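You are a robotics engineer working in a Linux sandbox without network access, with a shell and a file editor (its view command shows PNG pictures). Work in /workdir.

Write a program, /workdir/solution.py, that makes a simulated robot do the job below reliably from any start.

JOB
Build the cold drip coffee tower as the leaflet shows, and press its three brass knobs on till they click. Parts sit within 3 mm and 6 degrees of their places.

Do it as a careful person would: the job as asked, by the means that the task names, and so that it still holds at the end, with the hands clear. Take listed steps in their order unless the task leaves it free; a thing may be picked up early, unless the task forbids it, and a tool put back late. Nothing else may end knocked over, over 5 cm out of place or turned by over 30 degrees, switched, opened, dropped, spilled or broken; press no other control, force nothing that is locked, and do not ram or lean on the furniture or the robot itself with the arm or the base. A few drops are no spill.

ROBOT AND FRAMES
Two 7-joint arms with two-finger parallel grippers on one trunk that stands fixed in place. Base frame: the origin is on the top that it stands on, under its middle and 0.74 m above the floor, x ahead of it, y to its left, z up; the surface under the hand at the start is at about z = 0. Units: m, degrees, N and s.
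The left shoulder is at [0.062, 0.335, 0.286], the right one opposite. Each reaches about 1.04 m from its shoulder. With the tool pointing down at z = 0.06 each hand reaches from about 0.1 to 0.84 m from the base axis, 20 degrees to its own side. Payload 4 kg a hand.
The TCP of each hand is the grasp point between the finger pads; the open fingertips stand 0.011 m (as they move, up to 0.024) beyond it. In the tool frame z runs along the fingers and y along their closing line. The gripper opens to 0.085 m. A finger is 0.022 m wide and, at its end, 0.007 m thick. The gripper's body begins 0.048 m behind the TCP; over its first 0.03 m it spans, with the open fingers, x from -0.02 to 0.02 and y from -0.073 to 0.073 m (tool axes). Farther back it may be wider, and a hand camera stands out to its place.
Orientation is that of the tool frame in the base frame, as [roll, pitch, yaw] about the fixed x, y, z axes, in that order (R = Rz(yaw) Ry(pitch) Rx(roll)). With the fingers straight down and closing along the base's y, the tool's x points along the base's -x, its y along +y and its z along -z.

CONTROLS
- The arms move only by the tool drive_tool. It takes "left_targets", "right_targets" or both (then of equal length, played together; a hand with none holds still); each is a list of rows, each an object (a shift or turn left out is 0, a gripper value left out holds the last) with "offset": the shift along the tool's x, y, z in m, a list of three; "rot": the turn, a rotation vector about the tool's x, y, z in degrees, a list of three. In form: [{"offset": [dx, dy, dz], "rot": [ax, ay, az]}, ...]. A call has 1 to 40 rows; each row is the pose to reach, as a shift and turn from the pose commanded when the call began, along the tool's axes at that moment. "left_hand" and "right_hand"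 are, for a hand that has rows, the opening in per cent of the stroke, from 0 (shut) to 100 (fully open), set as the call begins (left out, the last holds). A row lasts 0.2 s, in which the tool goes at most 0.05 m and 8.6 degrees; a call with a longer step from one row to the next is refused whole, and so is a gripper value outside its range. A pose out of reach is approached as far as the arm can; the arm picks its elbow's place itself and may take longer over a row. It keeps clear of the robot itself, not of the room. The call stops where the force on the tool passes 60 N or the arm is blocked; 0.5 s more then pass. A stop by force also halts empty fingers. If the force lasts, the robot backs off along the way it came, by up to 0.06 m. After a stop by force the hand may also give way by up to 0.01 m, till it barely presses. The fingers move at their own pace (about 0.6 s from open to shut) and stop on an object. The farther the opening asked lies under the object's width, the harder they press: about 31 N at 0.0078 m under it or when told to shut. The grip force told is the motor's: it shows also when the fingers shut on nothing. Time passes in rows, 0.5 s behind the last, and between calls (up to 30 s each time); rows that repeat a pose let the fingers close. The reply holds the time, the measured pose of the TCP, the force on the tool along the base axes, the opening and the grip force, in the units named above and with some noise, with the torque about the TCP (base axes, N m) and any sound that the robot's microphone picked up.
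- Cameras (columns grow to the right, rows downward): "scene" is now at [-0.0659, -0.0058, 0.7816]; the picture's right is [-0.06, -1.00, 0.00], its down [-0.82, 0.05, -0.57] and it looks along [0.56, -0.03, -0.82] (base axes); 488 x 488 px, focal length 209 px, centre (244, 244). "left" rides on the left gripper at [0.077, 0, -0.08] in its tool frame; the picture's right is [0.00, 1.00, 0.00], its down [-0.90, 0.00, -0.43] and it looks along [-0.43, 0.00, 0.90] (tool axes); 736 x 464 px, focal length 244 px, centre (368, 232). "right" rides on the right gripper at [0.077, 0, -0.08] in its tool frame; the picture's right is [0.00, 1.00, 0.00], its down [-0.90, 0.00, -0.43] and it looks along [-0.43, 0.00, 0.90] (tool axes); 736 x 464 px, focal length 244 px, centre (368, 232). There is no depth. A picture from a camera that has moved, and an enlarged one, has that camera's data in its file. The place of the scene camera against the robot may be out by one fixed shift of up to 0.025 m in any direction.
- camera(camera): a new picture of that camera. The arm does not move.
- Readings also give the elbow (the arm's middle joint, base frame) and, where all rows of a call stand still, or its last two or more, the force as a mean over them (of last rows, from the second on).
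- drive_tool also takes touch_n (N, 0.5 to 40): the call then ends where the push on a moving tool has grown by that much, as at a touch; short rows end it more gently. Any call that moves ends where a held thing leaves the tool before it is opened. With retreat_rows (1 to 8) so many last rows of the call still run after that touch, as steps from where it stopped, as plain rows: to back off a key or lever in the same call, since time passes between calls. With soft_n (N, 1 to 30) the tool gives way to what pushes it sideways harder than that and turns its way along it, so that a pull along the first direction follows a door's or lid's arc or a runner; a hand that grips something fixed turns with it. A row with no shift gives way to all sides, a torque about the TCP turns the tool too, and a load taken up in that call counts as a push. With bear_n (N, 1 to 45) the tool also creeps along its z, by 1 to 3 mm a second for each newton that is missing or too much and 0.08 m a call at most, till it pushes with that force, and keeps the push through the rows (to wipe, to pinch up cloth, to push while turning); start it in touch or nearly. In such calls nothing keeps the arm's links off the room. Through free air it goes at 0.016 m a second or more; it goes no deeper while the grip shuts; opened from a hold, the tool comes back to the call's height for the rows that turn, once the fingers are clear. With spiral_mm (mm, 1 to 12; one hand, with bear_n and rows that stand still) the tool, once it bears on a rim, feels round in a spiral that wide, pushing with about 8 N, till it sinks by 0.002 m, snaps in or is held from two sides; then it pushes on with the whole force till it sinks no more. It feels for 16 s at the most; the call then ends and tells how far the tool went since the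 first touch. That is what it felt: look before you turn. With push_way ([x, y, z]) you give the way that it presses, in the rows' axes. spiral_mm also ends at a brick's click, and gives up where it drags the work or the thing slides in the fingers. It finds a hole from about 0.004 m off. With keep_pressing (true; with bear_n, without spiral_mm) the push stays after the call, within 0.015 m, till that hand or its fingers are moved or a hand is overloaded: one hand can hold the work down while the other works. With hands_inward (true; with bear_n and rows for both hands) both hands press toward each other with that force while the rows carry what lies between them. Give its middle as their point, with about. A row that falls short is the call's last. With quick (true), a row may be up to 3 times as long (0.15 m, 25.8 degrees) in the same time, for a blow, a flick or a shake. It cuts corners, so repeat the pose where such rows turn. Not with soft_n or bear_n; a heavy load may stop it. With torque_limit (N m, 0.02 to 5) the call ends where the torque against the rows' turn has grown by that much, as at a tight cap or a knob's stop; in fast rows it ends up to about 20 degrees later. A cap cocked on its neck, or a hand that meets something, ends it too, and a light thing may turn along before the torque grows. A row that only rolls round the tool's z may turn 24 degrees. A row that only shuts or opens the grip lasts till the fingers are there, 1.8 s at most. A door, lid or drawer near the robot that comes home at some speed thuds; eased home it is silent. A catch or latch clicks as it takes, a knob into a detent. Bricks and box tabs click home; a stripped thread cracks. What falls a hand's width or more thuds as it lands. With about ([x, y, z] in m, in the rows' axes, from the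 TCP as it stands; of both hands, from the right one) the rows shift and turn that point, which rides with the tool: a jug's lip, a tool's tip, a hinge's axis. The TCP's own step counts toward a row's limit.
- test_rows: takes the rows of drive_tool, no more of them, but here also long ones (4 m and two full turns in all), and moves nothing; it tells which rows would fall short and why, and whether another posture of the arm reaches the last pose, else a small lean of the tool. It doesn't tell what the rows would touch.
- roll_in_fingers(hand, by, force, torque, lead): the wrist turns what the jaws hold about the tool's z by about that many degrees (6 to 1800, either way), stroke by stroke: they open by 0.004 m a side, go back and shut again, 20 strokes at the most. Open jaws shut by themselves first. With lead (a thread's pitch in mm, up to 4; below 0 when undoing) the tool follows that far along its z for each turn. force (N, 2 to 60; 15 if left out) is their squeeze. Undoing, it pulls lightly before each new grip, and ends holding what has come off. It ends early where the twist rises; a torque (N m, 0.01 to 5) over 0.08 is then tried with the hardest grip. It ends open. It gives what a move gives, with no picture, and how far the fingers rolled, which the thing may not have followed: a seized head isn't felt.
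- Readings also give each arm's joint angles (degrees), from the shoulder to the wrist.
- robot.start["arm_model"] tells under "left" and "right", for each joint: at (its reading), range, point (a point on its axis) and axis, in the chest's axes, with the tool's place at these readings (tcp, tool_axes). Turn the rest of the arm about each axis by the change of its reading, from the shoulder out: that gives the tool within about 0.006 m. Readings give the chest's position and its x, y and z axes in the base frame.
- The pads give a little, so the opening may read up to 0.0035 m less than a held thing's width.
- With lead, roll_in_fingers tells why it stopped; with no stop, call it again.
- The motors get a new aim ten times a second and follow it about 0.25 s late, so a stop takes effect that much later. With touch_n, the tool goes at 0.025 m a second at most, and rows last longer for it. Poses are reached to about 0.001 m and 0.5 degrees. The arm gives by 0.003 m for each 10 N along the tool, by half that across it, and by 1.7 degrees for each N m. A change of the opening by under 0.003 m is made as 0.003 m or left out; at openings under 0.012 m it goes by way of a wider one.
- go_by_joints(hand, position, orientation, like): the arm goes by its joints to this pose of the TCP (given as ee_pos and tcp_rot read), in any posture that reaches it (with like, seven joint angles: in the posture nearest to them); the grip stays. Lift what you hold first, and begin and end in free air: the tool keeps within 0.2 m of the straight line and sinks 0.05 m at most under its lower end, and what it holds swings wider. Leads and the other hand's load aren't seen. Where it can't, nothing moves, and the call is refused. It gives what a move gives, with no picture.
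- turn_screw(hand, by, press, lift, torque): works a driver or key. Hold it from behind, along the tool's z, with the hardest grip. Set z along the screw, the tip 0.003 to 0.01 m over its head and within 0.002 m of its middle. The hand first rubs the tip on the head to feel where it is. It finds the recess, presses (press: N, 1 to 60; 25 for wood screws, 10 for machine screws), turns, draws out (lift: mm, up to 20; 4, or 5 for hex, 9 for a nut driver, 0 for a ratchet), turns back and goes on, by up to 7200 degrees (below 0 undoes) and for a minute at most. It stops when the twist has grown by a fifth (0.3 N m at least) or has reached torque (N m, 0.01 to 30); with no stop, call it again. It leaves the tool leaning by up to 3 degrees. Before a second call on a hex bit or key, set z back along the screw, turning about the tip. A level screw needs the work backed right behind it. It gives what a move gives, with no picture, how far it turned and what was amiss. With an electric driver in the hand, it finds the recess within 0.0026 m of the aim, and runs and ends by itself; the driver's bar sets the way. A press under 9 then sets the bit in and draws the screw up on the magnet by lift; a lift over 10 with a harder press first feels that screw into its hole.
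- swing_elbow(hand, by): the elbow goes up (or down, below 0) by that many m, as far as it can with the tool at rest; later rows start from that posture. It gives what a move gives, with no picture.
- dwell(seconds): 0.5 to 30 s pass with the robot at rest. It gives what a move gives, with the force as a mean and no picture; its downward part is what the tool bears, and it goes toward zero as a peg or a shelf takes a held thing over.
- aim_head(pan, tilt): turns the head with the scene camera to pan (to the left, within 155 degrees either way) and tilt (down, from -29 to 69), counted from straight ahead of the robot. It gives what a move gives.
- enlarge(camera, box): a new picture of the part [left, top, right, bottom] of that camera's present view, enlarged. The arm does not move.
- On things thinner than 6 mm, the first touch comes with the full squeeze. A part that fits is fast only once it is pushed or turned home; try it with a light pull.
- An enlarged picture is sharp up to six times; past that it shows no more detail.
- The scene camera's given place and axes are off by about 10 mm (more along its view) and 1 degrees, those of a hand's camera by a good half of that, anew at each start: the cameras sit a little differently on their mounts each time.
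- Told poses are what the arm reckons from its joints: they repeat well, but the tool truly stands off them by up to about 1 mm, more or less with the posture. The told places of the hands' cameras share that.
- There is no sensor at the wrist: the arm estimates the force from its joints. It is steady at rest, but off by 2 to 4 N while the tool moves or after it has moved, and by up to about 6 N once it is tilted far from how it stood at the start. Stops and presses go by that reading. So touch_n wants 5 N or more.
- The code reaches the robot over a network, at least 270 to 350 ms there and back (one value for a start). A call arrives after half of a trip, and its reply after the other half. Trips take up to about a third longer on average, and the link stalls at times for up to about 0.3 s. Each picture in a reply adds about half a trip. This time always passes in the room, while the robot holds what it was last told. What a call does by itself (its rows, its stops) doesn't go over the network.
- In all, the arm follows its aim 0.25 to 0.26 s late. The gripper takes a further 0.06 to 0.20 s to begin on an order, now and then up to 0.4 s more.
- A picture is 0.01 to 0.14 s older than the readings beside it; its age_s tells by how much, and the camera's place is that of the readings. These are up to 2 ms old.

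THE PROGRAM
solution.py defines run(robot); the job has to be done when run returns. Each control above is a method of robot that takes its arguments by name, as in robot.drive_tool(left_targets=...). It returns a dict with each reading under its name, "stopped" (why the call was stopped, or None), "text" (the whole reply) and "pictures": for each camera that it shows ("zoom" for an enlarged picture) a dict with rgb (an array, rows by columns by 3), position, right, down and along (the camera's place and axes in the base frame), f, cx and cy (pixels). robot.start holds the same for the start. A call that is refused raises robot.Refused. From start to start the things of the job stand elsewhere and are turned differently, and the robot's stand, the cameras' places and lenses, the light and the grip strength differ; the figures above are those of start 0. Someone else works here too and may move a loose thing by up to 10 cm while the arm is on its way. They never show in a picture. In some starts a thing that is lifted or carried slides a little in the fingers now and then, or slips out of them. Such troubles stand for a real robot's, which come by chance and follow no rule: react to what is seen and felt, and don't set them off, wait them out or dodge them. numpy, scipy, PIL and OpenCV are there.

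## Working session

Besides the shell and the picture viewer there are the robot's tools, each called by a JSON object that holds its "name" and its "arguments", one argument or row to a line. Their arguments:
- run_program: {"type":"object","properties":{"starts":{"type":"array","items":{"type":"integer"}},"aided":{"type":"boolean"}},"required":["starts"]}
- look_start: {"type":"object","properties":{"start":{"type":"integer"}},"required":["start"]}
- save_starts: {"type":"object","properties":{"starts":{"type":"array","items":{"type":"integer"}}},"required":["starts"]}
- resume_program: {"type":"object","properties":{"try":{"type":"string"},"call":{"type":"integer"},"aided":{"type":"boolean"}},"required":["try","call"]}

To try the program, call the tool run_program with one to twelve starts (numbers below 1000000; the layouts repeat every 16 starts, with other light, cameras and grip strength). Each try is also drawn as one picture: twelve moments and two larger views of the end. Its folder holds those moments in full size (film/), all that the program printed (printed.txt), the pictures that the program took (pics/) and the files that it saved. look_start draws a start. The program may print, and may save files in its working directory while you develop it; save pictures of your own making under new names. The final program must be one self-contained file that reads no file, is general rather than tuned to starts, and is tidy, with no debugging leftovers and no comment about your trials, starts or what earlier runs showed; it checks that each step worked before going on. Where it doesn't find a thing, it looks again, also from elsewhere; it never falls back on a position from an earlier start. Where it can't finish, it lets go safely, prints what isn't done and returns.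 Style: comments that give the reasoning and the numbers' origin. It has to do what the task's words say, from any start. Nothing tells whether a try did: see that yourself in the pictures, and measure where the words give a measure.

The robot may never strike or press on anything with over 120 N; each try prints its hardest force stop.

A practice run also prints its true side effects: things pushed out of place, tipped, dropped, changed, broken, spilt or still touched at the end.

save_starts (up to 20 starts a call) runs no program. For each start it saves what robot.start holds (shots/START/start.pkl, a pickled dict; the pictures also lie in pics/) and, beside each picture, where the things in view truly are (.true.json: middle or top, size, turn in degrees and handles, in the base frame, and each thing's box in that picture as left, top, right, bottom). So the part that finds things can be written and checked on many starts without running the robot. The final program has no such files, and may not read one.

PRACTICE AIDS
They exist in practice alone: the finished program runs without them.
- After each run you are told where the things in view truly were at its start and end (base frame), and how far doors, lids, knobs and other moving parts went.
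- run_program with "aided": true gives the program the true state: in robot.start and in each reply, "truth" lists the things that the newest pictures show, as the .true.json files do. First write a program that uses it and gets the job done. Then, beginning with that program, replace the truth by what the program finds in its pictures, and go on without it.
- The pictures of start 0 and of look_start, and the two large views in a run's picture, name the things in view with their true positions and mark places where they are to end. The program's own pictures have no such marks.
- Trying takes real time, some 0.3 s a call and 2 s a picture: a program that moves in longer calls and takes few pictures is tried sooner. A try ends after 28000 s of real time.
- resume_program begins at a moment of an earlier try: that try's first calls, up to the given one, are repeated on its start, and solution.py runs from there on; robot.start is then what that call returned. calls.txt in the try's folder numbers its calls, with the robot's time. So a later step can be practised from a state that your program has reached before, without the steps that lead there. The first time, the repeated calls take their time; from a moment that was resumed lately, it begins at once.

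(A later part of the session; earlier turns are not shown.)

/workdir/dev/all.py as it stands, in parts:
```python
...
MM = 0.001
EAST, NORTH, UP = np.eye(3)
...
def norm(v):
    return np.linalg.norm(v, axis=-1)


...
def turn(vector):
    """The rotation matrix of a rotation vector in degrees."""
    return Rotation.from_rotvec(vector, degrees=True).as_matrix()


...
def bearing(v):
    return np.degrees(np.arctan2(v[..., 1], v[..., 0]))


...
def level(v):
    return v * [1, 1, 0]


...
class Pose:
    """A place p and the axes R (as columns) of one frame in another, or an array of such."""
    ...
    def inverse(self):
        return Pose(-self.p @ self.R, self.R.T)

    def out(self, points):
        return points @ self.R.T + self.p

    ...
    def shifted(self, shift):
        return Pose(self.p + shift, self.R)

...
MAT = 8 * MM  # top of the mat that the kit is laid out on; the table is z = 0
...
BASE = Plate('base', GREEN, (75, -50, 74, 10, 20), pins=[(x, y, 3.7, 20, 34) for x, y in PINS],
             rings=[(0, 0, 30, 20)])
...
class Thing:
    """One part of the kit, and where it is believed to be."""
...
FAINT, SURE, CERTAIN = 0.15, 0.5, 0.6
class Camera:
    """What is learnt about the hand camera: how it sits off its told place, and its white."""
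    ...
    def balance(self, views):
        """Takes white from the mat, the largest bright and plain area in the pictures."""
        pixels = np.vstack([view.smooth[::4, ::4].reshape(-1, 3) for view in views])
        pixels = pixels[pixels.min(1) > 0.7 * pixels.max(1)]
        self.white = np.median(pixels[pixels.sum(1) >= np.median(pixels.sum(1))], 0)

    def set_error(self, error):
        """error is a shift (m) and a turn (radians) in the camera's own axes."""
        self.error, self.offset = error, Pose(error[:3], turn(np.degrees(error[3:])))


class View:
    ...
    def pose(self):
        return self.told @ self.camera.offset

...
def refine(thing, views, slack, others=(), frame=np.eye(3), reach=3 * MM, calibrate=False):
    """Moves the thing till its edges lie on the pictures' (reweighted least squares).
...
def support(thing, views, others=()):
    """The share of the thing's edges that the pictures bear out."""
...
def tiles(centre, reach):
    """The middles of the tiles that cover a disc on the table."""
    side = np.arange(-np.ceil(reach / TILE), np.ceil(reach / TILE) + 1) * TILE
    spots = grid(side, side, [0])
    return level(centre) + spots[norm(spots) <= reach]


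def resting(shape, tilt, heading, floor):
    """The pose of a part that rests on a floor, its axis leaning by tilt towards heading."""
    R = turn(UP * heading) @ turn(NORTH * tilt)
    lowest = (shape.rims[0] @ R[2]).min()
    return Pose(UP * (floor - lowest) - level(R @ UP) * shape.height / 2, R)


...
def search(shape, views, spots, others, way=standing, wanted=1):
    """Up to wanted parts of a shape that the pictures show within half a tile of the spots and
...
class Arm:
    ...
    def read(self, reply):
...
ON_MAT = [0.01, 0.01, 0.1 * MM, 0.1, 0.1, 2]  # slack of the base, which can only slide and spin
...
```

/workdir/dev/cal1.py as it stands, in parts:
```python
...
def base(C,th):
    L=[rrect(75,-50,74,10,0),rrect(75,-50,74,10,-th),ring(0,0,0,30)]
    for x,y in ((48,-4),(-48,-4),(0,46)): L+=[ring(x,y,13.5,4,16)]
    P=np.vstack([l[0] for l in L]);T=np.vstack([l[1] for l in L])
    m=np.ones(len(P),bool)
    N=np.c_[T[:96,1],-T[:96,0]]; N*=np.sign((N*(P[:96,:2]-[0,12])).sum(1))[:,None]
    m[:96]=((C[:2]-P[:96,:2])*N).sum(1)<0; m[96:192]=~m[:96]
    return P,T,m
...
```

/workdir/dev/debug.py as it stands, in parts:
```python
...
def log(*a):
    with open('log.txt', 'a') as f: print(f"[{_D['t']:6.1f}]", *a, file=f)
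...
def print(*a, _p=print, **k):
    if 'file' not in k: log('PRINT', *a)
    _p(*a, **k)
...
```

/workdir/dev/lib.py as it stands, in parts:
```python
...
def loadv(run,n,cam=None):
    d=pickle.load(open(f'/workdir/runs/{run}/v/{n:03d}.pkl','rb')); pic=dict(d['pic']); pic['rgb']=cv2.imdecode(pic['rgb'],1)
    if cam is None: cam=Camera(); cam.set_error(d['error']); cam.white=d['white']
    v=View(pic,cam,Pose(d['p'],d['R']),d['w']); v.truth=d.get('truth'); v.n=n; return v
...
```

View /workdir/pics/sf.png

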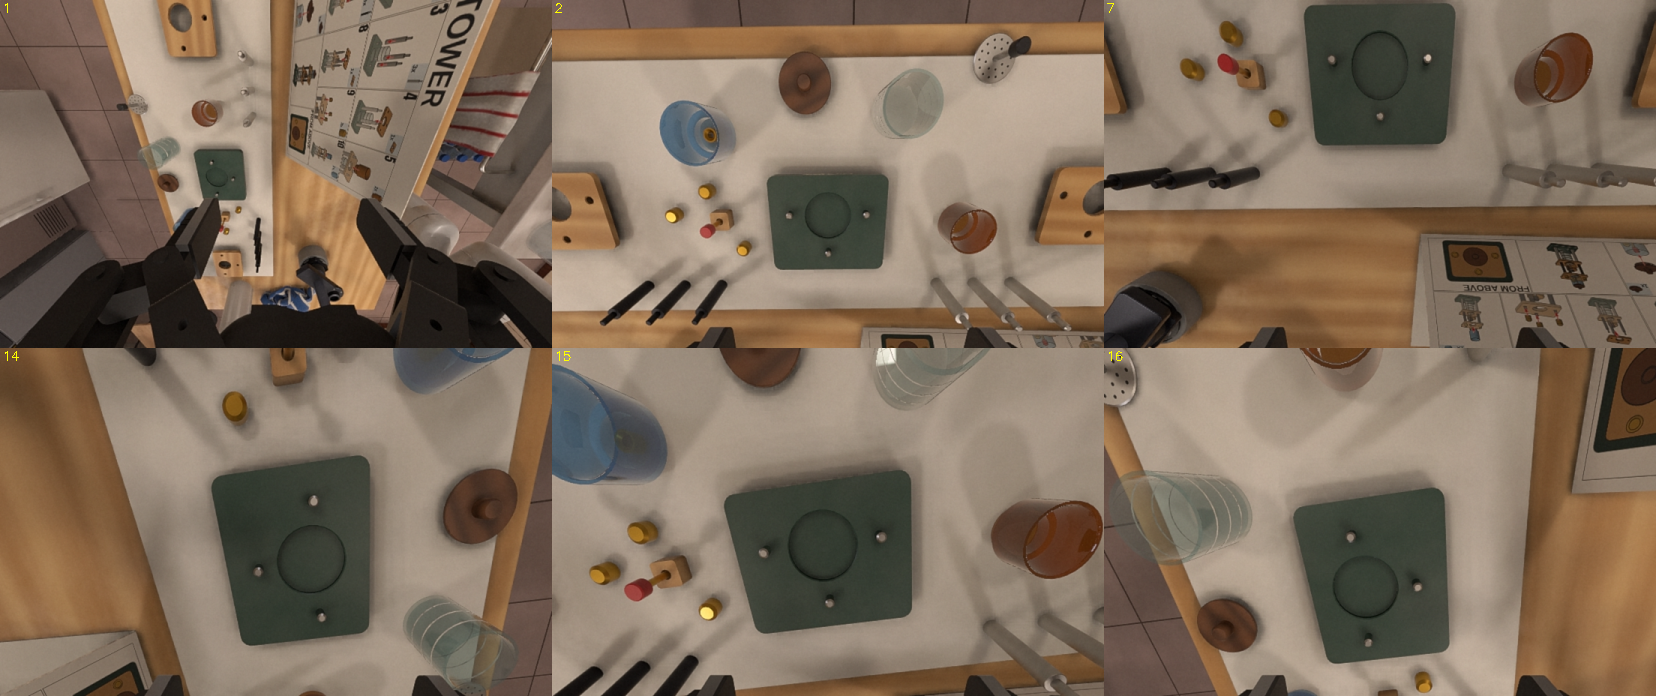

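```bash
cd /workdir/dev && cat > t30.py <<'EOF'
from lib import *
import re
def data(run):
    cam=Camera(); V=[loadv(run,n,cam) for n in (2,3,4,7,10,13)]; C=[loadv(run,n,cam) for n in (14,15,16)]; cam.balance(V)
    m=re.search(r'SEARCH base.*\n.*base \[(.*?)\]',open(f'/workdir/runs/{run}/log.txt').read()); mid=np.array(m[1].split(),float)*MM
    R=turn(UP*135); return cam,V,C,Thing(BASE,Pose(level(mid-R@BASE.middle)+UP*MAT,R))
if __name__=='__main__':
  for reaches in (8,),(16,8),(24,16,8):
    cam,V,C,b=data(sys.argv[1])
    for r in reaches: refine(b,V,ON_MAT,reach=r*MM,calibrate=True)
    print(reaches,b.pose.p*1e3,cam.error[:3]*1e3,np.degrees(cam.error[3:]),[round(support(b,[v]),2) for v in V+C])
    for r in 8,4,2: refine(b,V+C,ON_MAT,reach=r*MM,calibrate=True)
    print('   ',b.pose.p*1e3,cam.error[:3]*1e3,np.degrees(cam.error[3:]),[round(support(b,[v]),2) for v in V+C])
EOF
OMP_NUM_THREADS=1 python t30.py 017_start65; grep -h CAL ../runs/01[4-7]*/log.txt | tr -s ' ' | cut -c1-70
```

```text
(8,) [436.06 -44.6    8.  ] [ 2.14 -0.4  -1.78] [-0.75 -0.13 -0.09] [np.float64(0.28), np.float64(0.32), np.float64(0.35), np.float64(0.31), np.float64(0.35), np.float64(0.32), np.float64(0.12), np.float64(0.13), np.float64(0.47)]
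    [438.38 -44.09   8.  ] [ 0.8  -0.75 -2.34] [-0.66  0.05  0.25] [np.float64(0.27), np.float64(0.32), np.float64(0.35), np.float64(0.32), np.float64(0.28), np.float64(0.28), np.float64(0.16), np.float64(0.29), np.float64(0.86)]
(16, 8) [450.95 -28.71   7.99] [ 1.34  3.26 -0.93] [-0.51 -0.11 -0.09] [np.float64(0.85), np.float64(0.83), np.float64(0.82), np.float64(0.87), np.float64(0.85), np.float64(0.87), np.float64(0.1), np.float64(0.24), np.float64(0.12)]
    [438.51 -28.45   7.97] [-7.8  11.2   2.79] [-0.5  -0.09 -0.08] [np.float64(0.84), np.float64(0.83), np.float64(0.83), np.float64(0.87), np.float64(0.81), np.float64(0.87), np.float64(0.85), np.float64(0.9), np.float64(0.86)]
(24, 16, 8) [451.4  -27.77   7.98] [ 0.97  2.37 -1.35] [-0.51 -0.11 -0.09] [np.float64(0.85), np.float64(0.83), np.float64(0.82), np.float64(0.87), np.float64(0.85), np.float64(0.87), np.float64(0.32), np.float64(0.24), np.float64(0.35)]
    [438.51 -28.45   7.96] [-7.8  11.2   2.79] [-0.5  -0.09 -0.08] [np.float64(0.84), np.float64(0.83), np.float64(0.83), np.float64(0.87), np.float64(0.81), np.float64(0.87), np.float64(0.85), np.float64(0.9), np.float64(0.86)]
[ 67.7] CAL [-1.7 1.8 3.1] [ 2.3 4.6 -3.1] [181. 171. 156.8] [ 473.4 -
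[ 67.4] CAL [-6.5 0.8 4.7] [-3. -0.7 0.1] [194.5 170.7 152.3] [508.9 -
[ 73.5] CAL [-1.1 -0.9 -3.4] [-2.1 -4.5 3.8] [170.4 165.1 153.5] [508.
[ 66.4] CAL [-2.8 0.1 8.7] [1.4 2.2 5.4] [167.9 161.6 157.3] [509.3 -9
[ 71.3] CAL [ 6.1 -1.2 -0.3] [-0.4 1.1 -0.2] [185.9 178.1 169.4] [473.
[ 70.4] CAL [-5.1 -1.6 1.3] [-3.6 -1.2 1. ] [168.6 154.4 137.7] [509. 
[ 66.0] CAL [ 1.7 5.5 -9.9] [1.2 5. 5.2] [161.6 151.1 135.1] [ 473.1 -
[ 72.2] CAL [ 0.3 2.1 18.2] [-3.4 -2.1 6.9] [169. 160. 147.9] [509. -9
[ 65.1] CAL [-8.6 -5.5 3.1] [ 3.8 -2.4 2.2] [169.4 156.6 139.6] [ 473.
[ 64.2] CAL [-1.2 -1.4 -3.9] [-0.3 -1.9 -0.3] [198.1 177.6 152.9] [ 47
[ 67.8] CAL [-1.9 1.4 7.1] [-1. -3.4 -3.6] [161.3 143.6 129.5] [437.7 
[ 68.1] CAL [-0.8 -0.2 11.5] [ 2.5 -3.4 -2.3] [167.5 158.9 147. ] [509
[ 70.4] CAL [ 1.3 1. -5. ] [5.5 3.9 5.2] [172.6 163.3 150.2] [510.1 -9
[ 66.2] CAL [-3.1 -3.3 -9.3] [ 4.3 -0.6 4.6] [172.9 162.5 144.3] [438.
[ 65.6] CAL [4.6 2. 1. ] [-6.8 -3.3 5.6] [167.7 156.4 138.4] [ 473.5 -
[ 71.7] CAL [-0.1 -0.7 1.4] [4.4 3.2 0.2] [165.3 163.3 153.8] [508.7 -
[ 69.7] CAL [-4.1 -0.7 -4.8] [0.7 1.4 3. ] [159.3 154.3 151.2] [508.6 
[ 71.6] CAL [ 6.7 9. 13. ] [ -7.6 -10.6 -3. ] [141.6 138.2 125.7] [438
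[ 63.1] CAL [ 4.5 -3.3 5.6] [-5.6 -4.2 3.1] [189.6 183.1 172.6] [ 474.
[ 68.9] CAL [ 7.9 -3.4 -2.8] [ 7.8 3. -1.7] [183.9 163. 140.4] [509. -
[ 71.0] CAL [ 0.4 0.7 17.8] [-1.3 -1.6 -5. ] [172.4 175.1 166.5] [509.
[ 65.9] CAL [1.7 1.1 3.7] [ 4.3 -1.1 -2.5] [174.2 168.6 159.9] [509. -
[ 68.8] CAL [-1.9 7.9 -3.3] [ 2.9 -1.5 -1.8] [170.2 153.6 133.1] [472.
[ 72.7] CAL [6.5 0.5 8.8] [ 0.2 -3.4 1.9] [146.1 138.5 128.5] [509.6 -
[ 66.0] CAL [ 1. -2.3 -6. ] [-5.2 1.1 -3.9] [171.1 168.3 162.8] [ 474.
[ 73.0] CAL [-2.3 -2.5 -3.7] [-2.5 -4.2 -7.4] [169.1 171.1 168.4] [509
[ 65.5] CAL [ 0. 0.4 -3.7] [-2.6 2.8 3.6] [150.2 138.5 120.2] [437.8 -
[ 73.0] CAL [ 1.1 1.7 -23.8] [ 1.8 -7.4 1.1] [157.3 151.6 136.7] [509.
[ 71.8] CAL [-13.8 1.6 3.4] [3.1 6.2 1.9] [183.1 178.8 173.6] [508.9 -
[ 68.7] CAL [1. 1.2 6.3] [-2.8 -1.7 -0.9] [161.9 160.9 156.7] [438.2 -
[ 66.0] CAL [ 1.6 -2.1 6.2] [ 1.7 1.1 -1.3] [177. 163.4 147.8] [ 473.4
[ 66.5] CAL [-0.5 6.1 15.2] [ 5.8 1.3 -2.1] [165.2 159.8 152.5] [509. 
[ 72.8] CAL [-3.3 0.4 -4.5] [ 0.4 4.6 -1.9] [212.3 197.2 183.3] [508.9
[ 72.5] CAL [-0.4 -1.5 4.4] [1.7 2.4 2.3] [146.4 144.6 137.2] [ 473.3 
[ 71.5] CAL [ 1.7 -3. -3.4] [-2. -0.6 -1.8] [184.7 172.6 157.9] [509.4
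[ 71.0] CAL [-0.7 4.7 -5.9] [ 4.6 -0.4 -0.8] [169.8 157.7 143.8] [508.
[ 66.0] CAL [-6.6 -3.3 1.1] [ 4.1 4.1 -6.2] [178. 164.3 150.4] [509.1 
[ 70.5] CAL [2.6 1.4 0.8] [-0.7 -2.7 -3. ] [156. 157.3 154.5] [474.4 -
[ 71.0] CAL [ 1.6 -0.9 1.3] [-2.4 5.3 1.1] [180.2 177.6 170. ] [508.5 
[ 67.6] CAL [-2.2 3.4 -8.5] [3.8 1.3 0.1] [163.2 156.8 138.6] [ 474.2 
[ 64.5] CAL [-1. -5. 1.9] [ 3.1 -2.4 -1.4] [172.6 160.7 143. ] [ 508.7
```

```bash
cd /workdir/dev && cat > t31.py <<'EOF'
from t30 import *
import time
runs=sorted(r.split('/')[-1] for r in glob.glob('/workdir/runs/01[4-7]_*') if '017_start65' not in r); rng=np.random.default_rng(int(sys.argv[1]))
SCH={'old':((8,),(8,4,2)),'a':((24,12),(24,12,4,2)),'b':((32,16,8),(32,16,8,4,2)),'c':((16,8),(16,8,4,2))}
for it in range(int(sys.argv[2])):
    run=rng.choice(runs); cam,V,C,b=data(run); true=loadv(run,20).camera; v1=loadv(run,1,cam)
    e=rng.normal(size=6)*[.009,.009,.016,.014,.014,.014]; X=Pose(e[:3],turn(np.degrees(e[3:])))
    for v in V+C+[v1]: v.told=v.told@true.offset@X.inverse()
    cam.set_error(np.zeros(6)); F=search(BASE,[v1],tiles(b.middle,.1),[])
    if not F or F[0][0]<SURE: print(run,'base not found',e[:3]*1e3,F and F[0][0]); continue
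    p0=resting(BASE,0,bearing(F[0][1].pose.R[:,0]),MAT).shifted(level(F[0][1].pose.p)); out=[]
    for k,(r1,r2) in SCH.items():
        cam.set_error(np.zeros(6)); b.pose=p0; t0=time.time()
        for r in r1: refine(b,V,ON_MAT,reach=r*MM,calibrate=True)
        for r in r2: refine(b,V+C,ON_MAT,reach=r*MM,calibrate=True)
        out.append(f'{k} {min(support(b,[v]) for v in C):.2f}'+(' FAIL' if norm(cam.error[:3]-e[:3])>.002 else '     ')+f' {time.time()-t0:.0f}s')
    print(run,(e[:3]*1e3).round(),f'{F[0][0]:.2f}',*out,flush=True)
EOF
export OMP_NUM_THREADS=1; timeout 500 python t31.py 1 22 > a.txt 2>&1 & timeout 500 python t31.py 2 22 > b.txt 2>&1; wait; cat a.txt b.txt
```

```text
015_start51 [  7.   3. -21.] 0.66 old 0.80      1s a 0.79      2s b 0.79      2s c 0.79      1s
016_start52 [5. 3. 5.] 0.81 old 0.80      1s a 0.80      2s b 0.80      2s c 0.80      1s
015_start50 [-4.  5.  1.] 0.88 old 0.81      1s a 0.81      2s b 0.81      2s c 0.81      1s
017_start64 [ 0. -2. 21.] 0.82 old 0.82      1s a 0.82      2s b 0.82      2s c 0.82      2s
015_start44 [-4.  2.  3.] 0.81 old 0.79      1s a 0.78      2s b 0.78      2s c 0.78      1s
016_start54 [18.  6. 11.] 0.80 old 0.39 FAIL 1s a 0.83      2s b 0.83      2s c 0.83      1s
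015_start50 [-11.  -6.  -1.] 0.88 old 0.81      1s a 0.81      2s b 0.81      2s c 0.81      2s
016_start58 [ 0. -5.  9.] 0.84 old 0.82      1s a 0.82      2s b 0.82      2s c 0.82      1s
016_start54 [ -5.   8. -17.] 0.68 old 0.82      1s a 0.83      2s b 0.83      2s c 0.83      1s
017_start64 [-3.  0.  4.] 0.87 old 0.82      1s a 0.82      2s b 0.82      2s c 0.82      2s
015_start51 [  2.   7. -26.] 0.66 old 0.80      1s a 0.80      2s b 0.79      2s c 0.80      1s
015_start18 [-7.  7.  4.] 0.94 old 0.82      1s a 0.82      2s b 0.82      2s c 0.82      1s
015_start51 [-4.  7.  3.] 0.88 old 0.16 FAIL 1s a 0.80      2s b 0.79      2s c 0.80      1s
017_start69 [ 6. -6. -0.] 0.83 old 0.79      1s a 0.79      2s b 0.79      2s c 0.79      1s
016_start54 [-1. -2. 17.] 0.79 old 0.82      1s a 0.82      2s b 0.82      2s c 0.82      1s
015_start48 [-13.   3. -10.] 0.82 old 0.76      1s a 0.76      2s b 0.76      2s c 0.76      1s
015_start42 [  3.  -8. -24.] 0.88 old 0.24 FAIL 1s a 0.80      2s b 0.80      2s c 0.80      1s
015_start46 [ 1. -2. 14.] 0.90 old 0.84      1s a 0.84      2s b 0.84      2s c 0.84      1s
015_start51 [-9.  6. 24.] 0.81 old 0.16 FAIL 1s a 0.16 FAIL 2s b 0.16 FAIL 2s c 0.13 FAIL 1s
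016_start59 [ 23.  -9. -20.] 0.87 old 0.13 FAIL 1s a 0.88      2s b 0.88      2s c 0.88      1s
017_start70 [ 5. -4.  4.] 0.82 old 0.80      1s a 0.80      2s b 0.80      2s c 0.80      1s
016_start55 [ -9.   0. -18.] 0.82 old 0.81      1s a 0.81      2s b 0.81      2s c 0.81      1s
017_start67 [ -5.  -4. -39.] 0.70 old 0.22 FAIL 1s a 0.80      2s b 0.80      2s c 0.80      1s
015_start42 [ 7.  3. -9.] 0.88 old 0.80      1s a 0.80      2s b 0.80      2s c 0.80      1s
016_start59 [ 4. -1.  9.] 0.84 old 0.88      1s a 0.88      2s b 0.88      2s c 0.88      1s
016_start59 [8. 2. 5.] 0.84 old 0.88      1s a 0.88      2s b 0.88      2s c 0.88      1s
015_start24 [-15. -16. -24.] 0.93 old 0.19 FAIL 1s a 0.84      2s b 0.84      2s c 0.13 FAIL 1s
015_start51 [7. 2. 5.] 0.83 old 0.80      1s a 0.79      2s b 0.79      2s c 0.79      1s
015_start18 [  2.  16. -12.] 0.94 old 0.82      1s a 0.82      2s b 0.82      2s c 0.82      1s
015_start49 [ -2.  12. -30.] 0.69 old 0.80      1s a 0.80      2s b 0.80      2s c 0.80      1s
015_start42 [11.  1. 16.] 0.85 old 0.22 FAIL 1s a 0.80      2s b 0.80      2s c 0.80      1s
017_start69 [-7.  6. -3.] 0.87 old 0.79      1s a 0.79      2s b 0.79      2s c 0.79      2s
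015_start47 [-14. -22.  19.] 0.72 old 0.82      1s a 0.83      2s b 0.83      2s c 0.83      2s
014_start38 [-7.  4. -1.] 0.84 old 0.17 FAIL 1s a 0.80      2s b 0.80      2s c 0.80      1s
017_start73 [  4.  -2. -11.] 0.90 old 0.81      1s a 0.81      2s b 0.81      2s c 0.81      1s
016_start54 [-1. -8.  3.] 0.82 old 0.82      1s a 0.83      2s b 0.83      2s c 0.83      2s
015_start24 [ 1. -8. -4.] 0.92 old 0.84      1s a 0.84      2s b 0.84      2s c 0.84      1s
014_start36 [ -6.  -7. -25.] 0.71 old 0.80      1s a 0.80      2s b 0.80      2s c 0.80      1s
015_start43 [22.  3. -7.] 0.85 old 0.17 FAIL 1s a 0.76      1s b 0.76      2s c 0.76      1s
014_start36 [ -9.   3. -31.] 0.68 old 0.80      1s a 0.80      2s b 0.80      2s c 0.80      1s
017_start66 [  7.   0. -12.] 0.93 old 0.81      1s a 0.81      2s b 0.81      3s c 0.81      1s
016_start57 [ 7. -6. -9.] 0.87 old 0.84      1s a 0.84      2s b 0.84      3s c 0.84      1s
015_start47 [  6.  12. -13.] 0.83 old 0.82      1s a 0.82      2s b 0.82      2s c 0.82      1s
017_start69 [ -0.   5. -15.] 0.71 old 0.79      1s a 0.79      2s b 0.79      2s c 0.79      2s
```

```bash
cd /workdir/dev && cat > t31.py <<'EOF'
from t30 import *
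import time
runs=sorted(r.split('/')[-1] for r in glob.glob('/workdir/runs/01[4-7]_*') if '017_start65' not in r); rng=np.random.default_rng(int(sys.argv[1]))
for it in range(int(sys.argv[2])):
    run=rng.choice(runs); cam,V,C,b=data(run); true=loadv(run,20).camera; v1=loadv(run,1,cam)
    e=rng.normal(size=6)*[.011,.011,.02,.016,.016,.016]; X=Pose(e[:3],turn(np.degrees(e[3:])))
    for v in V+C+[v1]: v.told=v.told@true.offset@X.inverse()
    cam.set_error(np.zeros(6)); F=search(BASE,[v1],tiles(b.middle,.1),[])
    if not F or F[0][0]<SURE: print(run,'base not found',e[:3]*1e3,F and F[0][0]); continue
    p0=resting(BASE,0,bearing(F[0][1].pose.R[:,0]),MAT).shifted(level(F[0][1].pose.p)); out=[]
    for rs in (24,12,4,2),(16,8,4,2):
        t0=time.time()
        for n,g in enumerate(sorted(product((0,-.015,.015),repeat=3),key=np.count_nonzero)):
            cam.set_error(np.r_[g,0,0,0]); b.pose=p0
            for r in rs: refine(b,V+C,ON_MAT,reach=r*MM,calibrate=True)
            m=min(support(b,[v]) for v in C)
            if m>SURE: break
        out.append(f'n{n} {m:.2f}'+(' FAIL' if norm(cam.error[:3]-e[:3])>.002 else '     ')+f' {time.time()-t0:.0f}s')
    print(run,(e[:3]*1e3).round(),f'{F[0][0]:.2f}',*out,flush=True)
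EOF
export OMP_NUM_THREADS=1; timeout 550 python t31.py 1 45 > a.txt 2>&1 & timeout 550 python t31.py 2 45 > b.txt 2>&1; wait; cat a.txt b.txt | wc -l; cat a.txt b.txt | grep -v "n0.*n0"; grep FAIL a.txt b.txt
```

```text
90
015_start51 [-5.  9.  4.] 0.89 n0 0.79      1s n2 0.79      3s
015_start42 [  4. -10. -30.] 0.87 n0 0.80      1s n1 0.81      2s
015_start51 [-11.   7.  30.] 0.79 n4 0.79      7s n10 0.79      13s
016_start59 [ 28. -11. -25.] 0.78 n0 0.88      1s n1 0.88      2s
017_start64 [ 32.  10. -23.] 0.69 n2 0.82      4s n6 0.82      7s
015_start47 [12.  2. 11.] 0.79 n0 0.83      1s n6 0.83      8s
015_start24 [-18. -19. -30.] 0.93 n5 0.84      7s n11 0.83      14s
017_start72 [-22.   3.  17.] 0.89 n2 0.80      4s n2 0.80      3s
015_start42 [12. -6. -9.] 0.86 n3 0.80      5s n26 0.14 FAIL 28s
017_start72 [-16.   5. -26.] 0.75 n0 0.80      1s n4 0.80      6s
016_start62 [-15. -17. -19.] 0.92 n0 0.79      1s n2 0.79      4s
015_start50 [-15.   8.  16.] 0.86 n4 0.81      6s n4 0.81      6s
b.txt:015_start42 [12. -6. -9.] 0.86 n3 0.80      5s n26 0.14 FAIL 28s
```

```bash
cd /workdir/dev && sed -n 283,296p ../runs/017_start68/log.txt | tr -s ' ' | cut -c1-200; for s in 64 66 67 69 70 71 72 73; do echo == $s; grep -A1 -E "FAULT (drop|bel|tow)|PRINT|SEARCH.*s $|PLAN.*(rest|cost +[1-9][0-9]|take tilt [1-9])" ../runs/017_start$s/log.txt | awk '/^\[/{t=substr($0,2,index($0,"]")-2)+0} t>100' | grep -v -E "   #|^--|FIT" | tr -s ' ' | cut -c1-200; done | head -150
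```

```text
[ 590.7] FIT60 [66] 0.93 moved [-0.9 -0.4 0.4] knob [ 475.6 -131.5 241.9] tilt 0.6 err [-1.4 -0.5 -1.1] true tilt 0
[ 593.4] #202 drive 5 {'right_hand': 0.0} -> [ 476. -131.2 286.8] F [1.1, -1.1, -3.3] w 0.0 q [ 16 23 -14 82 6 76 -6] ez 0.67 
[ 598.3] #203 drive 22 {'touch_n': 25} -> [ 477. -130.8 274.8] F [-0.2, -1.5, -0.5] w 0.0 q [ 16 23 -14 84 6 73 -5] ez 0.67 TOUCH row 21 heard: snap
[ 599.5] #204 drive 2 {} -> [ 476.8 -132.4 299. ] F [0.2, -1.6, -1.5] w 0.0 q [ 16 22 -14 81 5 77 -5] ez 0.68 
[ 599.5] ===== knob 13
[ 599.5] PLAN knob [374.3 -18.8 18.4] tilt 0.3 err [-3.7 95.2 0.4] true tilt 0 cost 1.92 hold 0.0 w 18 pitch 0 HOME take tilt 0 head -150 leave tilt 0 head -145 2.0s
[ 605.4] #205 drive 15 {} -> [374. -19.9 81.7] F [1.7, -1.3, 0.1] w 0.0 q [ 35 36 -14 105 14 41 -27] ez 0.63 
[ 605.4] FIT61 [67] 0.88 moved [ 0.2 -0.3 -0.6] knob [374.5 -19.1 17.8] tilt 1.6 err [-3.5 94.9 -0.2] true tilt 0
[ 609.3] #207 drive 13 {'touch_n': 8, 'right_hand': 40.0} -> [374.9 -18.4 36.8] F [0.9, -1.3, -1.3] w 34.1 q [ 37 41 -12 106 15 35 -28] ez 0.6 
[ 610.9] #208 drive 2 {'right_hand': 0.0} -> [374.7 -18.6 36.5] F [1.0, -1.3, -1.0] w 17.9 q [ 37 41 -12 106 15 34 -28] ez 0.6 
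[ 612.2] #209 drive 2 {} -> [375. -19.5 84.5] F [0.5, -1.7, -1.4] w 17.9 q [ 35 36 -14 104 13 42 -27] ez 0.63 
[ 615.9] #210 drive 6 {} -> [370.5 -24.7 78.8] F [1.3, -0.6, -0.5] w 17.9 q [107 49 53 132 -31 -4 -10] ez 0.56 
[ 615.9] FAULT drop knob 41 [370.5 -24.7 78.8]
[ 617.5] #211 drive 2 {'right_hand': 35.3} -> [370.5 -24.2 78.7] F [1.2, -0.6, -0.8] w 30.0 q [107 49 53 132 -31 -4 -10] ez 0.56 
== 64
[ 147.3] FAULT drop long post 36 [ 532.7 -235.7 133. ]
[ 152.0] PRINT long post: it slipped out of the fingers
[ 170.3] SEARCH long post [21, 22, 23] 68.7s 
 0.62 long post [ 489.3 -225.4 6.7] tilt 85.2 err [-3.7 -0.4 -9.3] true tilt 90 
[ 220.3] SEARCH long post [24, 25, 26] 34.0s 
 0.78 long post [ 492.4 -224.5 16.2] tilt 89.7 err [-0.6 0.5 0.2] true tilt 90
[ 220.3] PLAN long post [ 492.4 -224.5 16.2] tilt 89.7 err [-0.6 0.5 0.2] true tilt 90 cost 19.27 hold 6.8 w 16 pitch 45 HOME take tilt 45 head -28 leave tilt 45 head -75 13.8s
[ 404.3] PLAN sieve [656. -28.3 36.8] tilt 0.6 err [-0. -0.3 -0.2] true tilt 0 cost 0.08 hold 0.0 w 14 pitch 0 HOME take tilt 1 head -150 leave tilt 0 head -155 1.3s
[ 428.9] FAULT belief moved short post [-54. -21. 0.]
[ 428.9] ===== short post 8
[ 435.1] PRINT short post: it is no longer where it was
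[ 450.0] SEARCH short post [46, 47, 48] 12.9s 
 0.81 short post [321.6 -60. 61.7] tilt 0.1 err [-0.4 -0. 0.7] true tilt 0 
[ 484.0] SEARCH short post [49, 50, 51] 12.5s 
 0.87 short post [321.6 -59.9 61.4] tilt 0.1 err [-0.4 0.1 0.4] true tilt 0
[ 618.8] FAULT drop knob 0 [343.8 -98.3 150.7]
[ 623.6] PRINT knob: it slipped out of the fingers
[ 639.1] SEARCH knob [65, 66, 67] 2.5s 
 0.81 knob [343.7 -97.4 18.1] tilt 0.6 err [-0.3 0.6 0.1] true tilt 0
[ 662.2] SEARCH knob [68, 69, 70] 6.8s 
 0.94 knob [343.8 -97.5 17.9] tilt 0.1 err [-0.2 0.5 -0.1] true tilt 0
[ 704.7] PLAN knob [269.8 39.9 18.1] tilt 1.5 err [-134.2 -4.1 0.1] true tilt 0 cost 1.68 hold 0.0 w 18 pitch 0 HOME take tilt 2 head -120 leave tilt 0 head -145 1.3s
[ 822.5] PLAN lid [463. 163.4 22.9] tilt 1.1 err [0. 0.4 0.9] true tilt 0 cost 0.12 hold 0.0 w 16 pitch 0 HOME take tilt 1 head -130 leave tilt 0 head -155 0.5s
[ 835.7] FAULT drop lid 0 [462.1 159.8 108.6]
[ 840.4] PRINT lid: it slipped out of the fingers
[ 854.7] SEARCH lid [87, 88, 89] 5.3s 
 0.83 lid [463.3 160.4 22.2] tilt 1.1 err [-0.7 0.4 0.2] true tilt 0
[ 879.9] SEARCH lid [90, 91, 92] 7.2s 
 0.86 lid [463.4 160.3 22.8] tilt 0.1 err [-0.6 0.3 0.8] true tilt 0
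[ 912.4] PRINT The tower is built.
== 66
[ 145.2] FAULT drop long post 62 [ 505.8 -288.2 130.8]
[ 149.7] PRINT long post: it slipped out of the fingers
[ 169.5] SEARCH long post [21, 22, 23] 58.1s 
 0.62 long post [ 394.9 -470.2 66.3] tilt 23.1 err [-157.1 -109.2 -4.7] true tilt 0 
[ 218.5] SEARCH long post [24, 25, 26] 38.0s 
 0.47 long post [ 396.5 -467.6 65.2] tilt 155.9 err [-155.5 -106.6 -5.8] true tilt 0
[ 270.1] SEARCH long post [27, 28, 29] 37.9s 
 0.69 long post [ 480.1 -252.9 16. ] tilt 90.0 err [-0.9 -0.9 -0. ] true tilt 90
[ 270.1] PLAN long post [ 480.1 -252.9 16. ] tilt 90.0 err [-0.9 -0.9 -0. ] true tilt 90 cost 23.10 hold 6.9 w 16 pitch 60 rest [636.5 -99. 70.5] tilt 0 take tilt 30 head -126 leave tilt 60 head 112 1
[ 445.8] PLAN cup [ 745. -203.7 39.2] tilt 0.4 err [-1. -0.7 0.2] true tilt 0 cost 1.88 hold 0.0 w 54 pitch 10 HOME take tilt 10 head -170 leave tilt 10 head -155 0.9s
[ 470.8] PLAN sieve [ 588.2 -226. 37.1] tilt 1.1 err [-0.8 0. 0.1] true tilt 0 cost 0.12 hold 0.0 w 14 pitch 0 HOME take tilt 1 head -170 leave tilt 0 head -155 0.9s
[ 475.9] PRINT sieve: it is no longer where it was
[ 490.9] SEARCH sieve [49, 50, 51] 23.5s 
 0.92 sieve [ 543.5 -268.1 37.6] tilt 0.3 err [-0.5 -0.1 0.6] true tilt 0 
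[ 534.6] SEARCH sieve [52, 53, 54] 8.2s 
 0.85 sieve [ 543.2 -268.1 37.5] tilt 0.2 err [-0.8 -0.1 0.5] true tilt 0
[ 707.0] PLAN knob [304.4 -2.2 18. ] tilt 1.3 err [-42.6 75.8 0. ] true tilt 0 cost 1.68 hold 0.0 w 18 pitch 0 HOME take tilt 1 head -150 leave tilt 0 head -145 1.2s
[ 720.8] FAULT drop knob 0 [335.7 -29.7 142.3]
[ 725.7] PRINT knob: it slipped out of the fingers
[ 740.2] SEARCH knob [74, 75, 76] 3.5s 
 0.60 knob [325.1 -13.9 12.5] tilt 95.2 err [-21.9 64.1 -5.5] true tilt 0 
[ 763.8] SEARCH knob [77, 78, 79] 5.5s 
 0.74 knob [324.3 -13.6 17.5] tilt 88.7 err [-22.7 64.4 -0.5] true tilt 0
[ 763.8] PLAN knob [346.6 -78.9 17.7] tilt 1.0 err [-0.4 -0.9 -0.3] true tilt 0 cost 1.81 hold 0.0 w 18 pitch 0 HOME take tilt 1 head -100 leave tilt 0 head -145 1.6s
[ 805.9] PLAN knob [324.3 -13.6 17.5] tilt 88.7 err [-118.7 83.4 -225.5] true tilt 0 cost 18.00 hold 4.0 w 18 pitch 60 HOME take tilt 29 head -56 leave tilt 60 head -65 1.0s
[ 905.3] PLAN lid [126.9 75.6 23.3] tilt 1.3 err [-0.1 -0.4 1.3] true tilt 0 cost 0.14 hold 0.0 w 16 pitch 0 HOME take tilt 1 head -100 leave tilt 0 head -155 0.6s
[ 919.2] FAULT drop lid 0 [131.5 70.6 168.8]
[ 923.9] PRINT lid: it slipped out of the fingers
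[ 938.0] SEARCH lid [93, 94, 95] 8.6s 
 0.86 lid [133.1 71.7 21.9] tilt 0.1 err [ 0.1 -0.3 -0.1] true tilt 0 
[ 966.3] SEARCH lid [96, 97, 98] 7.2s 
 0.86 lid [132.8 71.5 22.6] tilt 0.0 err [-0.2 -0.5 0.6] true tilt 0
[ 997.9] PRINT The tower is built.
== 67
[ 173.6] FAULT drop long post 62 [ 574.1 -315.3 118.9]
[ 178.4] PRINT long post: it slipped out of the fingers
[ 197.9] SEARCH long post [24, 25, 26] 54.8s 
 0.65 long post [ 550.3 -325.9 14.3] tilt 87.9 err [-0.7 -0.9 -1.7] true tilt 90 
[ 247.9] SEARCH long post [27, 28, 29] 35.7s 
 0.78 long post [ 550.4 -325.9 16.2] tilt 90.0 err [-0.6 -0.9 0.2] true tilt 90
[ 304.3] PLAN long post [ 550.4 -325.9 16.2] tilt 90.0 err [-0.6 -0.9 0.2] true tilt 90 cost 17.54 hold 4.5 w 16 pitch 60 HOME take tilt 30 head -104 leave tilt 60 head 125 2.9s
[ 367.9] PLAN cup [ 803.9 -202.5 38.7] tilt 0.4 err [-0.1 -1.5 -0.3] true tilt 0 cost 2.98 hold 0.0 w 54 pitch 15 HOME take tilt 15 head -170 leave tilt 15 head -155 0.6s
[ 392.2] PLAN sieve [ 572.1 -219.6 37.4] tilt 0.9 err [ 0.1 -1.6 0.4] true tilt 0 cost 0.15 hold 0.0 w 14 pitch 0 HOME take tilt 1 head 180 leave tilt 0 head -155 1.0s
[ 460.2] FAULT drop short post 0 [299.1 -27.4 216.3]
[ 464.8] PRINT short post: it slipped out of the fingers
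[ 480.1] SEARCH short post [49, 50, 51] 14.3s 
 0.89 short post [298.4 -27.6 61.5] tilt 0.1 err [ 0.4 -0.6 0.5] true tilt 0 
[ 515.1] SEARCH short post [52, 53, 54] 18.5s 
 0.91 short post [298.5 -27.6 61.9] tilt 0.1 err [ 0.5 -0.6 0.9] true tilt 0
[ 601.0] FAULT drop shelf 42 [267.4 120. 89.9]
[ 605.8] PRINT shelf: it slipped out of the fingers
[ 629.2] SEARCH shelf [62, 63, 64] 10.8s 
 0.83 shelf [267.4 141.3 27. ] tilt 0.3 err [ 0.4 -0.7 0. ] true tilt 0 
[ 660.4] SEARCH shelf [65, 66, 67] 9.8s 
 0.87 shelf [267.4 141.4 27.6] tilt 0.1 err [ 0.4 -0.6 0.6] true tilt 0
[ 760.0] PLAN knob [314.6 16.7 17.8] tilt 0.6 err [-0.4 -1.3 -0.2] true tilt 0 cost 0.88 hold 0.0 w 18 pitch 0 HOME take tilt 1 head -130 leave tilt 0 head -95 0.3s
[ 792.0] FAULT belief moved bowl [-38.3 27. 0. ]
[ 792.0] ===== bowl 15
[ 796.5] PRINT bowl: it is no longer where it was
[ 811.1] SEARCH bowl [81, 82, 83] 14.0s 
 0.91 bowl [480.9 62.9 45.7] tilt 0.2 err [-0.1 -1.1 -0.3] true tilt 0 
[ 845.1] SEARCH bowl [84, 85, 86] 10.9s 
 0.85 bowl [480.9 62.9 46.1] tilt 0.2 err [-0.1 -1.1 0.1] true tilt 0
[ 934.8] PRINT The tower is built.
== 69
[ 225.6] PLAN cup [ 801.9 -210.6 38.5] tilt 0.5 err [-0.1 0.4 -0.5] true tilt 0 cost 2.97 hold 0.0 w 54 pitch 15 HOME take tilt 15 head -170 leave tilt 15 head -155 1.2s
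[ 275.4] FAULT tower belief moved [-11. -22.8 0. ]
[ 275.4] ===== short post 8
[ 296.4] PRINT short post: the shelf is not where it was
[ 404.2] PLAN short post [282.7 -20.9 61.3] tilt 0.5 err [-0.3 0.1 0.3] true tilt 0 cost 0.11 hold 0.0 w 16 pitch 0 HOME take tilt 1 head -130 leave tilt 0 head -155 0.7s
[ 468.4] FAULT drop knob 0 [416.3 41.5 162.9]
[ 473.0] PRINT knob: it slipped out of the fingers
[ 487.6] SEARCH knob [60, 61, 62] 8.2s 
 0.83 knob [416.2 42.3 18.2] tilt 0.8 err [-60.8 26.3 0.2] true tilt 0 
[ 516.6] SEARCH knob [63, 64, 65] 7.5s 
 0.87 knob [416.1 42.1 18.1] tilt 0.8 err [-60.9 26.1 0.1] true tilt 0
[ 516.6] PLAN knob [350.1 97.4 18. ] tilt 1.7 err [0.1 0.4 0. ] true tilt 0 cost 0.96 hold 0.0 w 18 pitch 0 HOME take tilt 2 head -140 leave tilt 0 head 175 1.4s
[ 559.1] PLAN knob [416.1 42.1 18.1] tilt 0.8 err [-60.9 26.1 0.1] true tilt 0 cost 1.69 hold 0.0 w 18 pitch 0 HOME take tilt 1 head -111 leave tilt 0 head -135 1.4s
[ 573.3] FAULT drop knob 0 [435.2 10.1 154. ]
[ 577.9] PRINT knob: it slipped out of the fingers
[ 592.5] SEARCH knob [70, 71, 72] 5.5s 
 0.88 knob [ 493.9 -136.5 150. ] tilt 86.7 err [ 16.9 -5.5 -92. ] true tilt 0 
[ 618.7] SEARCH knob [73, 74, 75] 12.9s 
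 0.56 knob [ 478.6 -114.8 151.9] tilt 97.6 err [ 1.6 16.2 -90.1] true tilt 0
[ 651.7] SEARCH knob [76, 77, 78] 5.2s 
 0.93 knob [435.4 9.9 18. ] tilt 0.6 err [-41.6 -6.1 0. ] true tilt 0
[ 651.7] PLAN knob [435.4 9.9 18. ] tilt 0.6 err [-41.6 -6.1 0. ] true tilt 0 cost 2.33 hold 0.0 w 18 pitch 0 HOME take tilt 1 head -154 leave tilt 0 head -135 1.6s
[ 692.8] FAULT belief moved knob [15.1 6.9 0. ]
[ 692.8] ===== knob 14
[ 692.8] PLAN knob [492.5 23.4 18.5] tilt 1.1 err [15.5 7.4 0.5] true tilt 0 cost 1.17 hold 0.0 w 18 pitch 0 HOME take tilt 1 head -50 leave tilt 0 head -105 0.5s
[ 698.6] PRINT knob: it is no longer where it was
[ 717.4] SEARCH knob [83, 84, 85] 7.5s 
 0.79 knob [477.2 16.7 18. ] tilt 1.0 err [ 0.2 0.7 -0. ] true tilt 0 
[ 744.7] SEARCH knob [86, 87, 88] 5.9s 
 0.91 knob [477.3 16.6 18.1] tilt 1.1 err [0.3 0.6 0.1] true tilt 0
[ 744.7] PLAN knob [477.3 16.6 18.1] tilt 1.1 err [0.3 0.6 0.1] true tilt 0 cost 1.67 hold 0.0 w 18 pitch 0 HOME take tilt 1 head -118 leave tilt 0 head -105 0.6s
[ 829.3] FAULT drop needle 62 [401.8 16.5 106.3]
[ 833.9] PRINT needle: it slipped out of the fingers
[ 853.0] SEARCH needle [96, 97, 98] 4.9s 
 0.62 needle [400.6 82.9 14. ] tilt 85.8 err [-0.4 -0.1 1. ] true tilt 86 
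[ 877.8] SEARCH needle [99, 100, 101] 5.6s 
 0.78 needle [400.5 83. 14.4] tilt 86.0 err [-0.5 0. 1.4] true tilt 86
[ 877.8] PLAN needle [400.5 83. 14.4] tilt 85.9 err [-0.5 0. 1.4] true tilt 86 cost 29.79 hold 7.8 w 14 pitch 60 rest [405.9 -2.2 45. ] tilt 0 take tilt 28 head -118 leave tilt 60 head 5 15.4s
[ 983.4] PRINT needle: it is not seen in its place
[ 998.3] PLAN lid [ 369.5 -167.3 23. ] tilt 2.3 err [-0.5 -0.3 1. ] true tilt 0 cost 0.28 hold 0.0 w 16 pitch 0 HOME take tilt 2 head 150 leave tilt 0 head -155 0.5s
[1022.9] PRINT The tower is built.
== 70
[ 186.4] FAULT tower belief moved [ 2.8 -12.8 0. ]
[ 186.4] ===== long post 4
[ 203.4] PRINT long post: the base is not where it was
[ 338.7] PLAN sieve [644.4 24.1 34.8] tilt 20.6 err [ 1.4 0.1 -0.2] true tilt 21 cost 7.37 hold 1.4 w 14 pitch 30 HOME take tilt 9 head -135 leave tilt 30 head -165 2.4s
[ 358.8] FAULT drop sieve 45 [649.3 -5.1 99.9]
[ 363.7] PRINT sieve: it slipped out of the fingers
[ 383.1] PLAN sieve [477. -64.2 212.1] tilt 2.7 err [-155. -97.2 177.1] true tilt 23 cost 0.26 hold 0.0 w 14 pitch 0 HOME take tilt 3 head -145 leave tilt 0 head -145 0.9s
[ 389.2] PRINT sieve: it is no longer where it was
[ 404.0] SEARCH sieve [49, 50, 51] 21.6s 
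 0.75 sieve [633.5 33.8 35.2] tilt 22.5 err [1.5 0.8 0.2] true tilt 23 
[ 446.6] SEARCH sieve [52, 53, 54] 11.7s 
```

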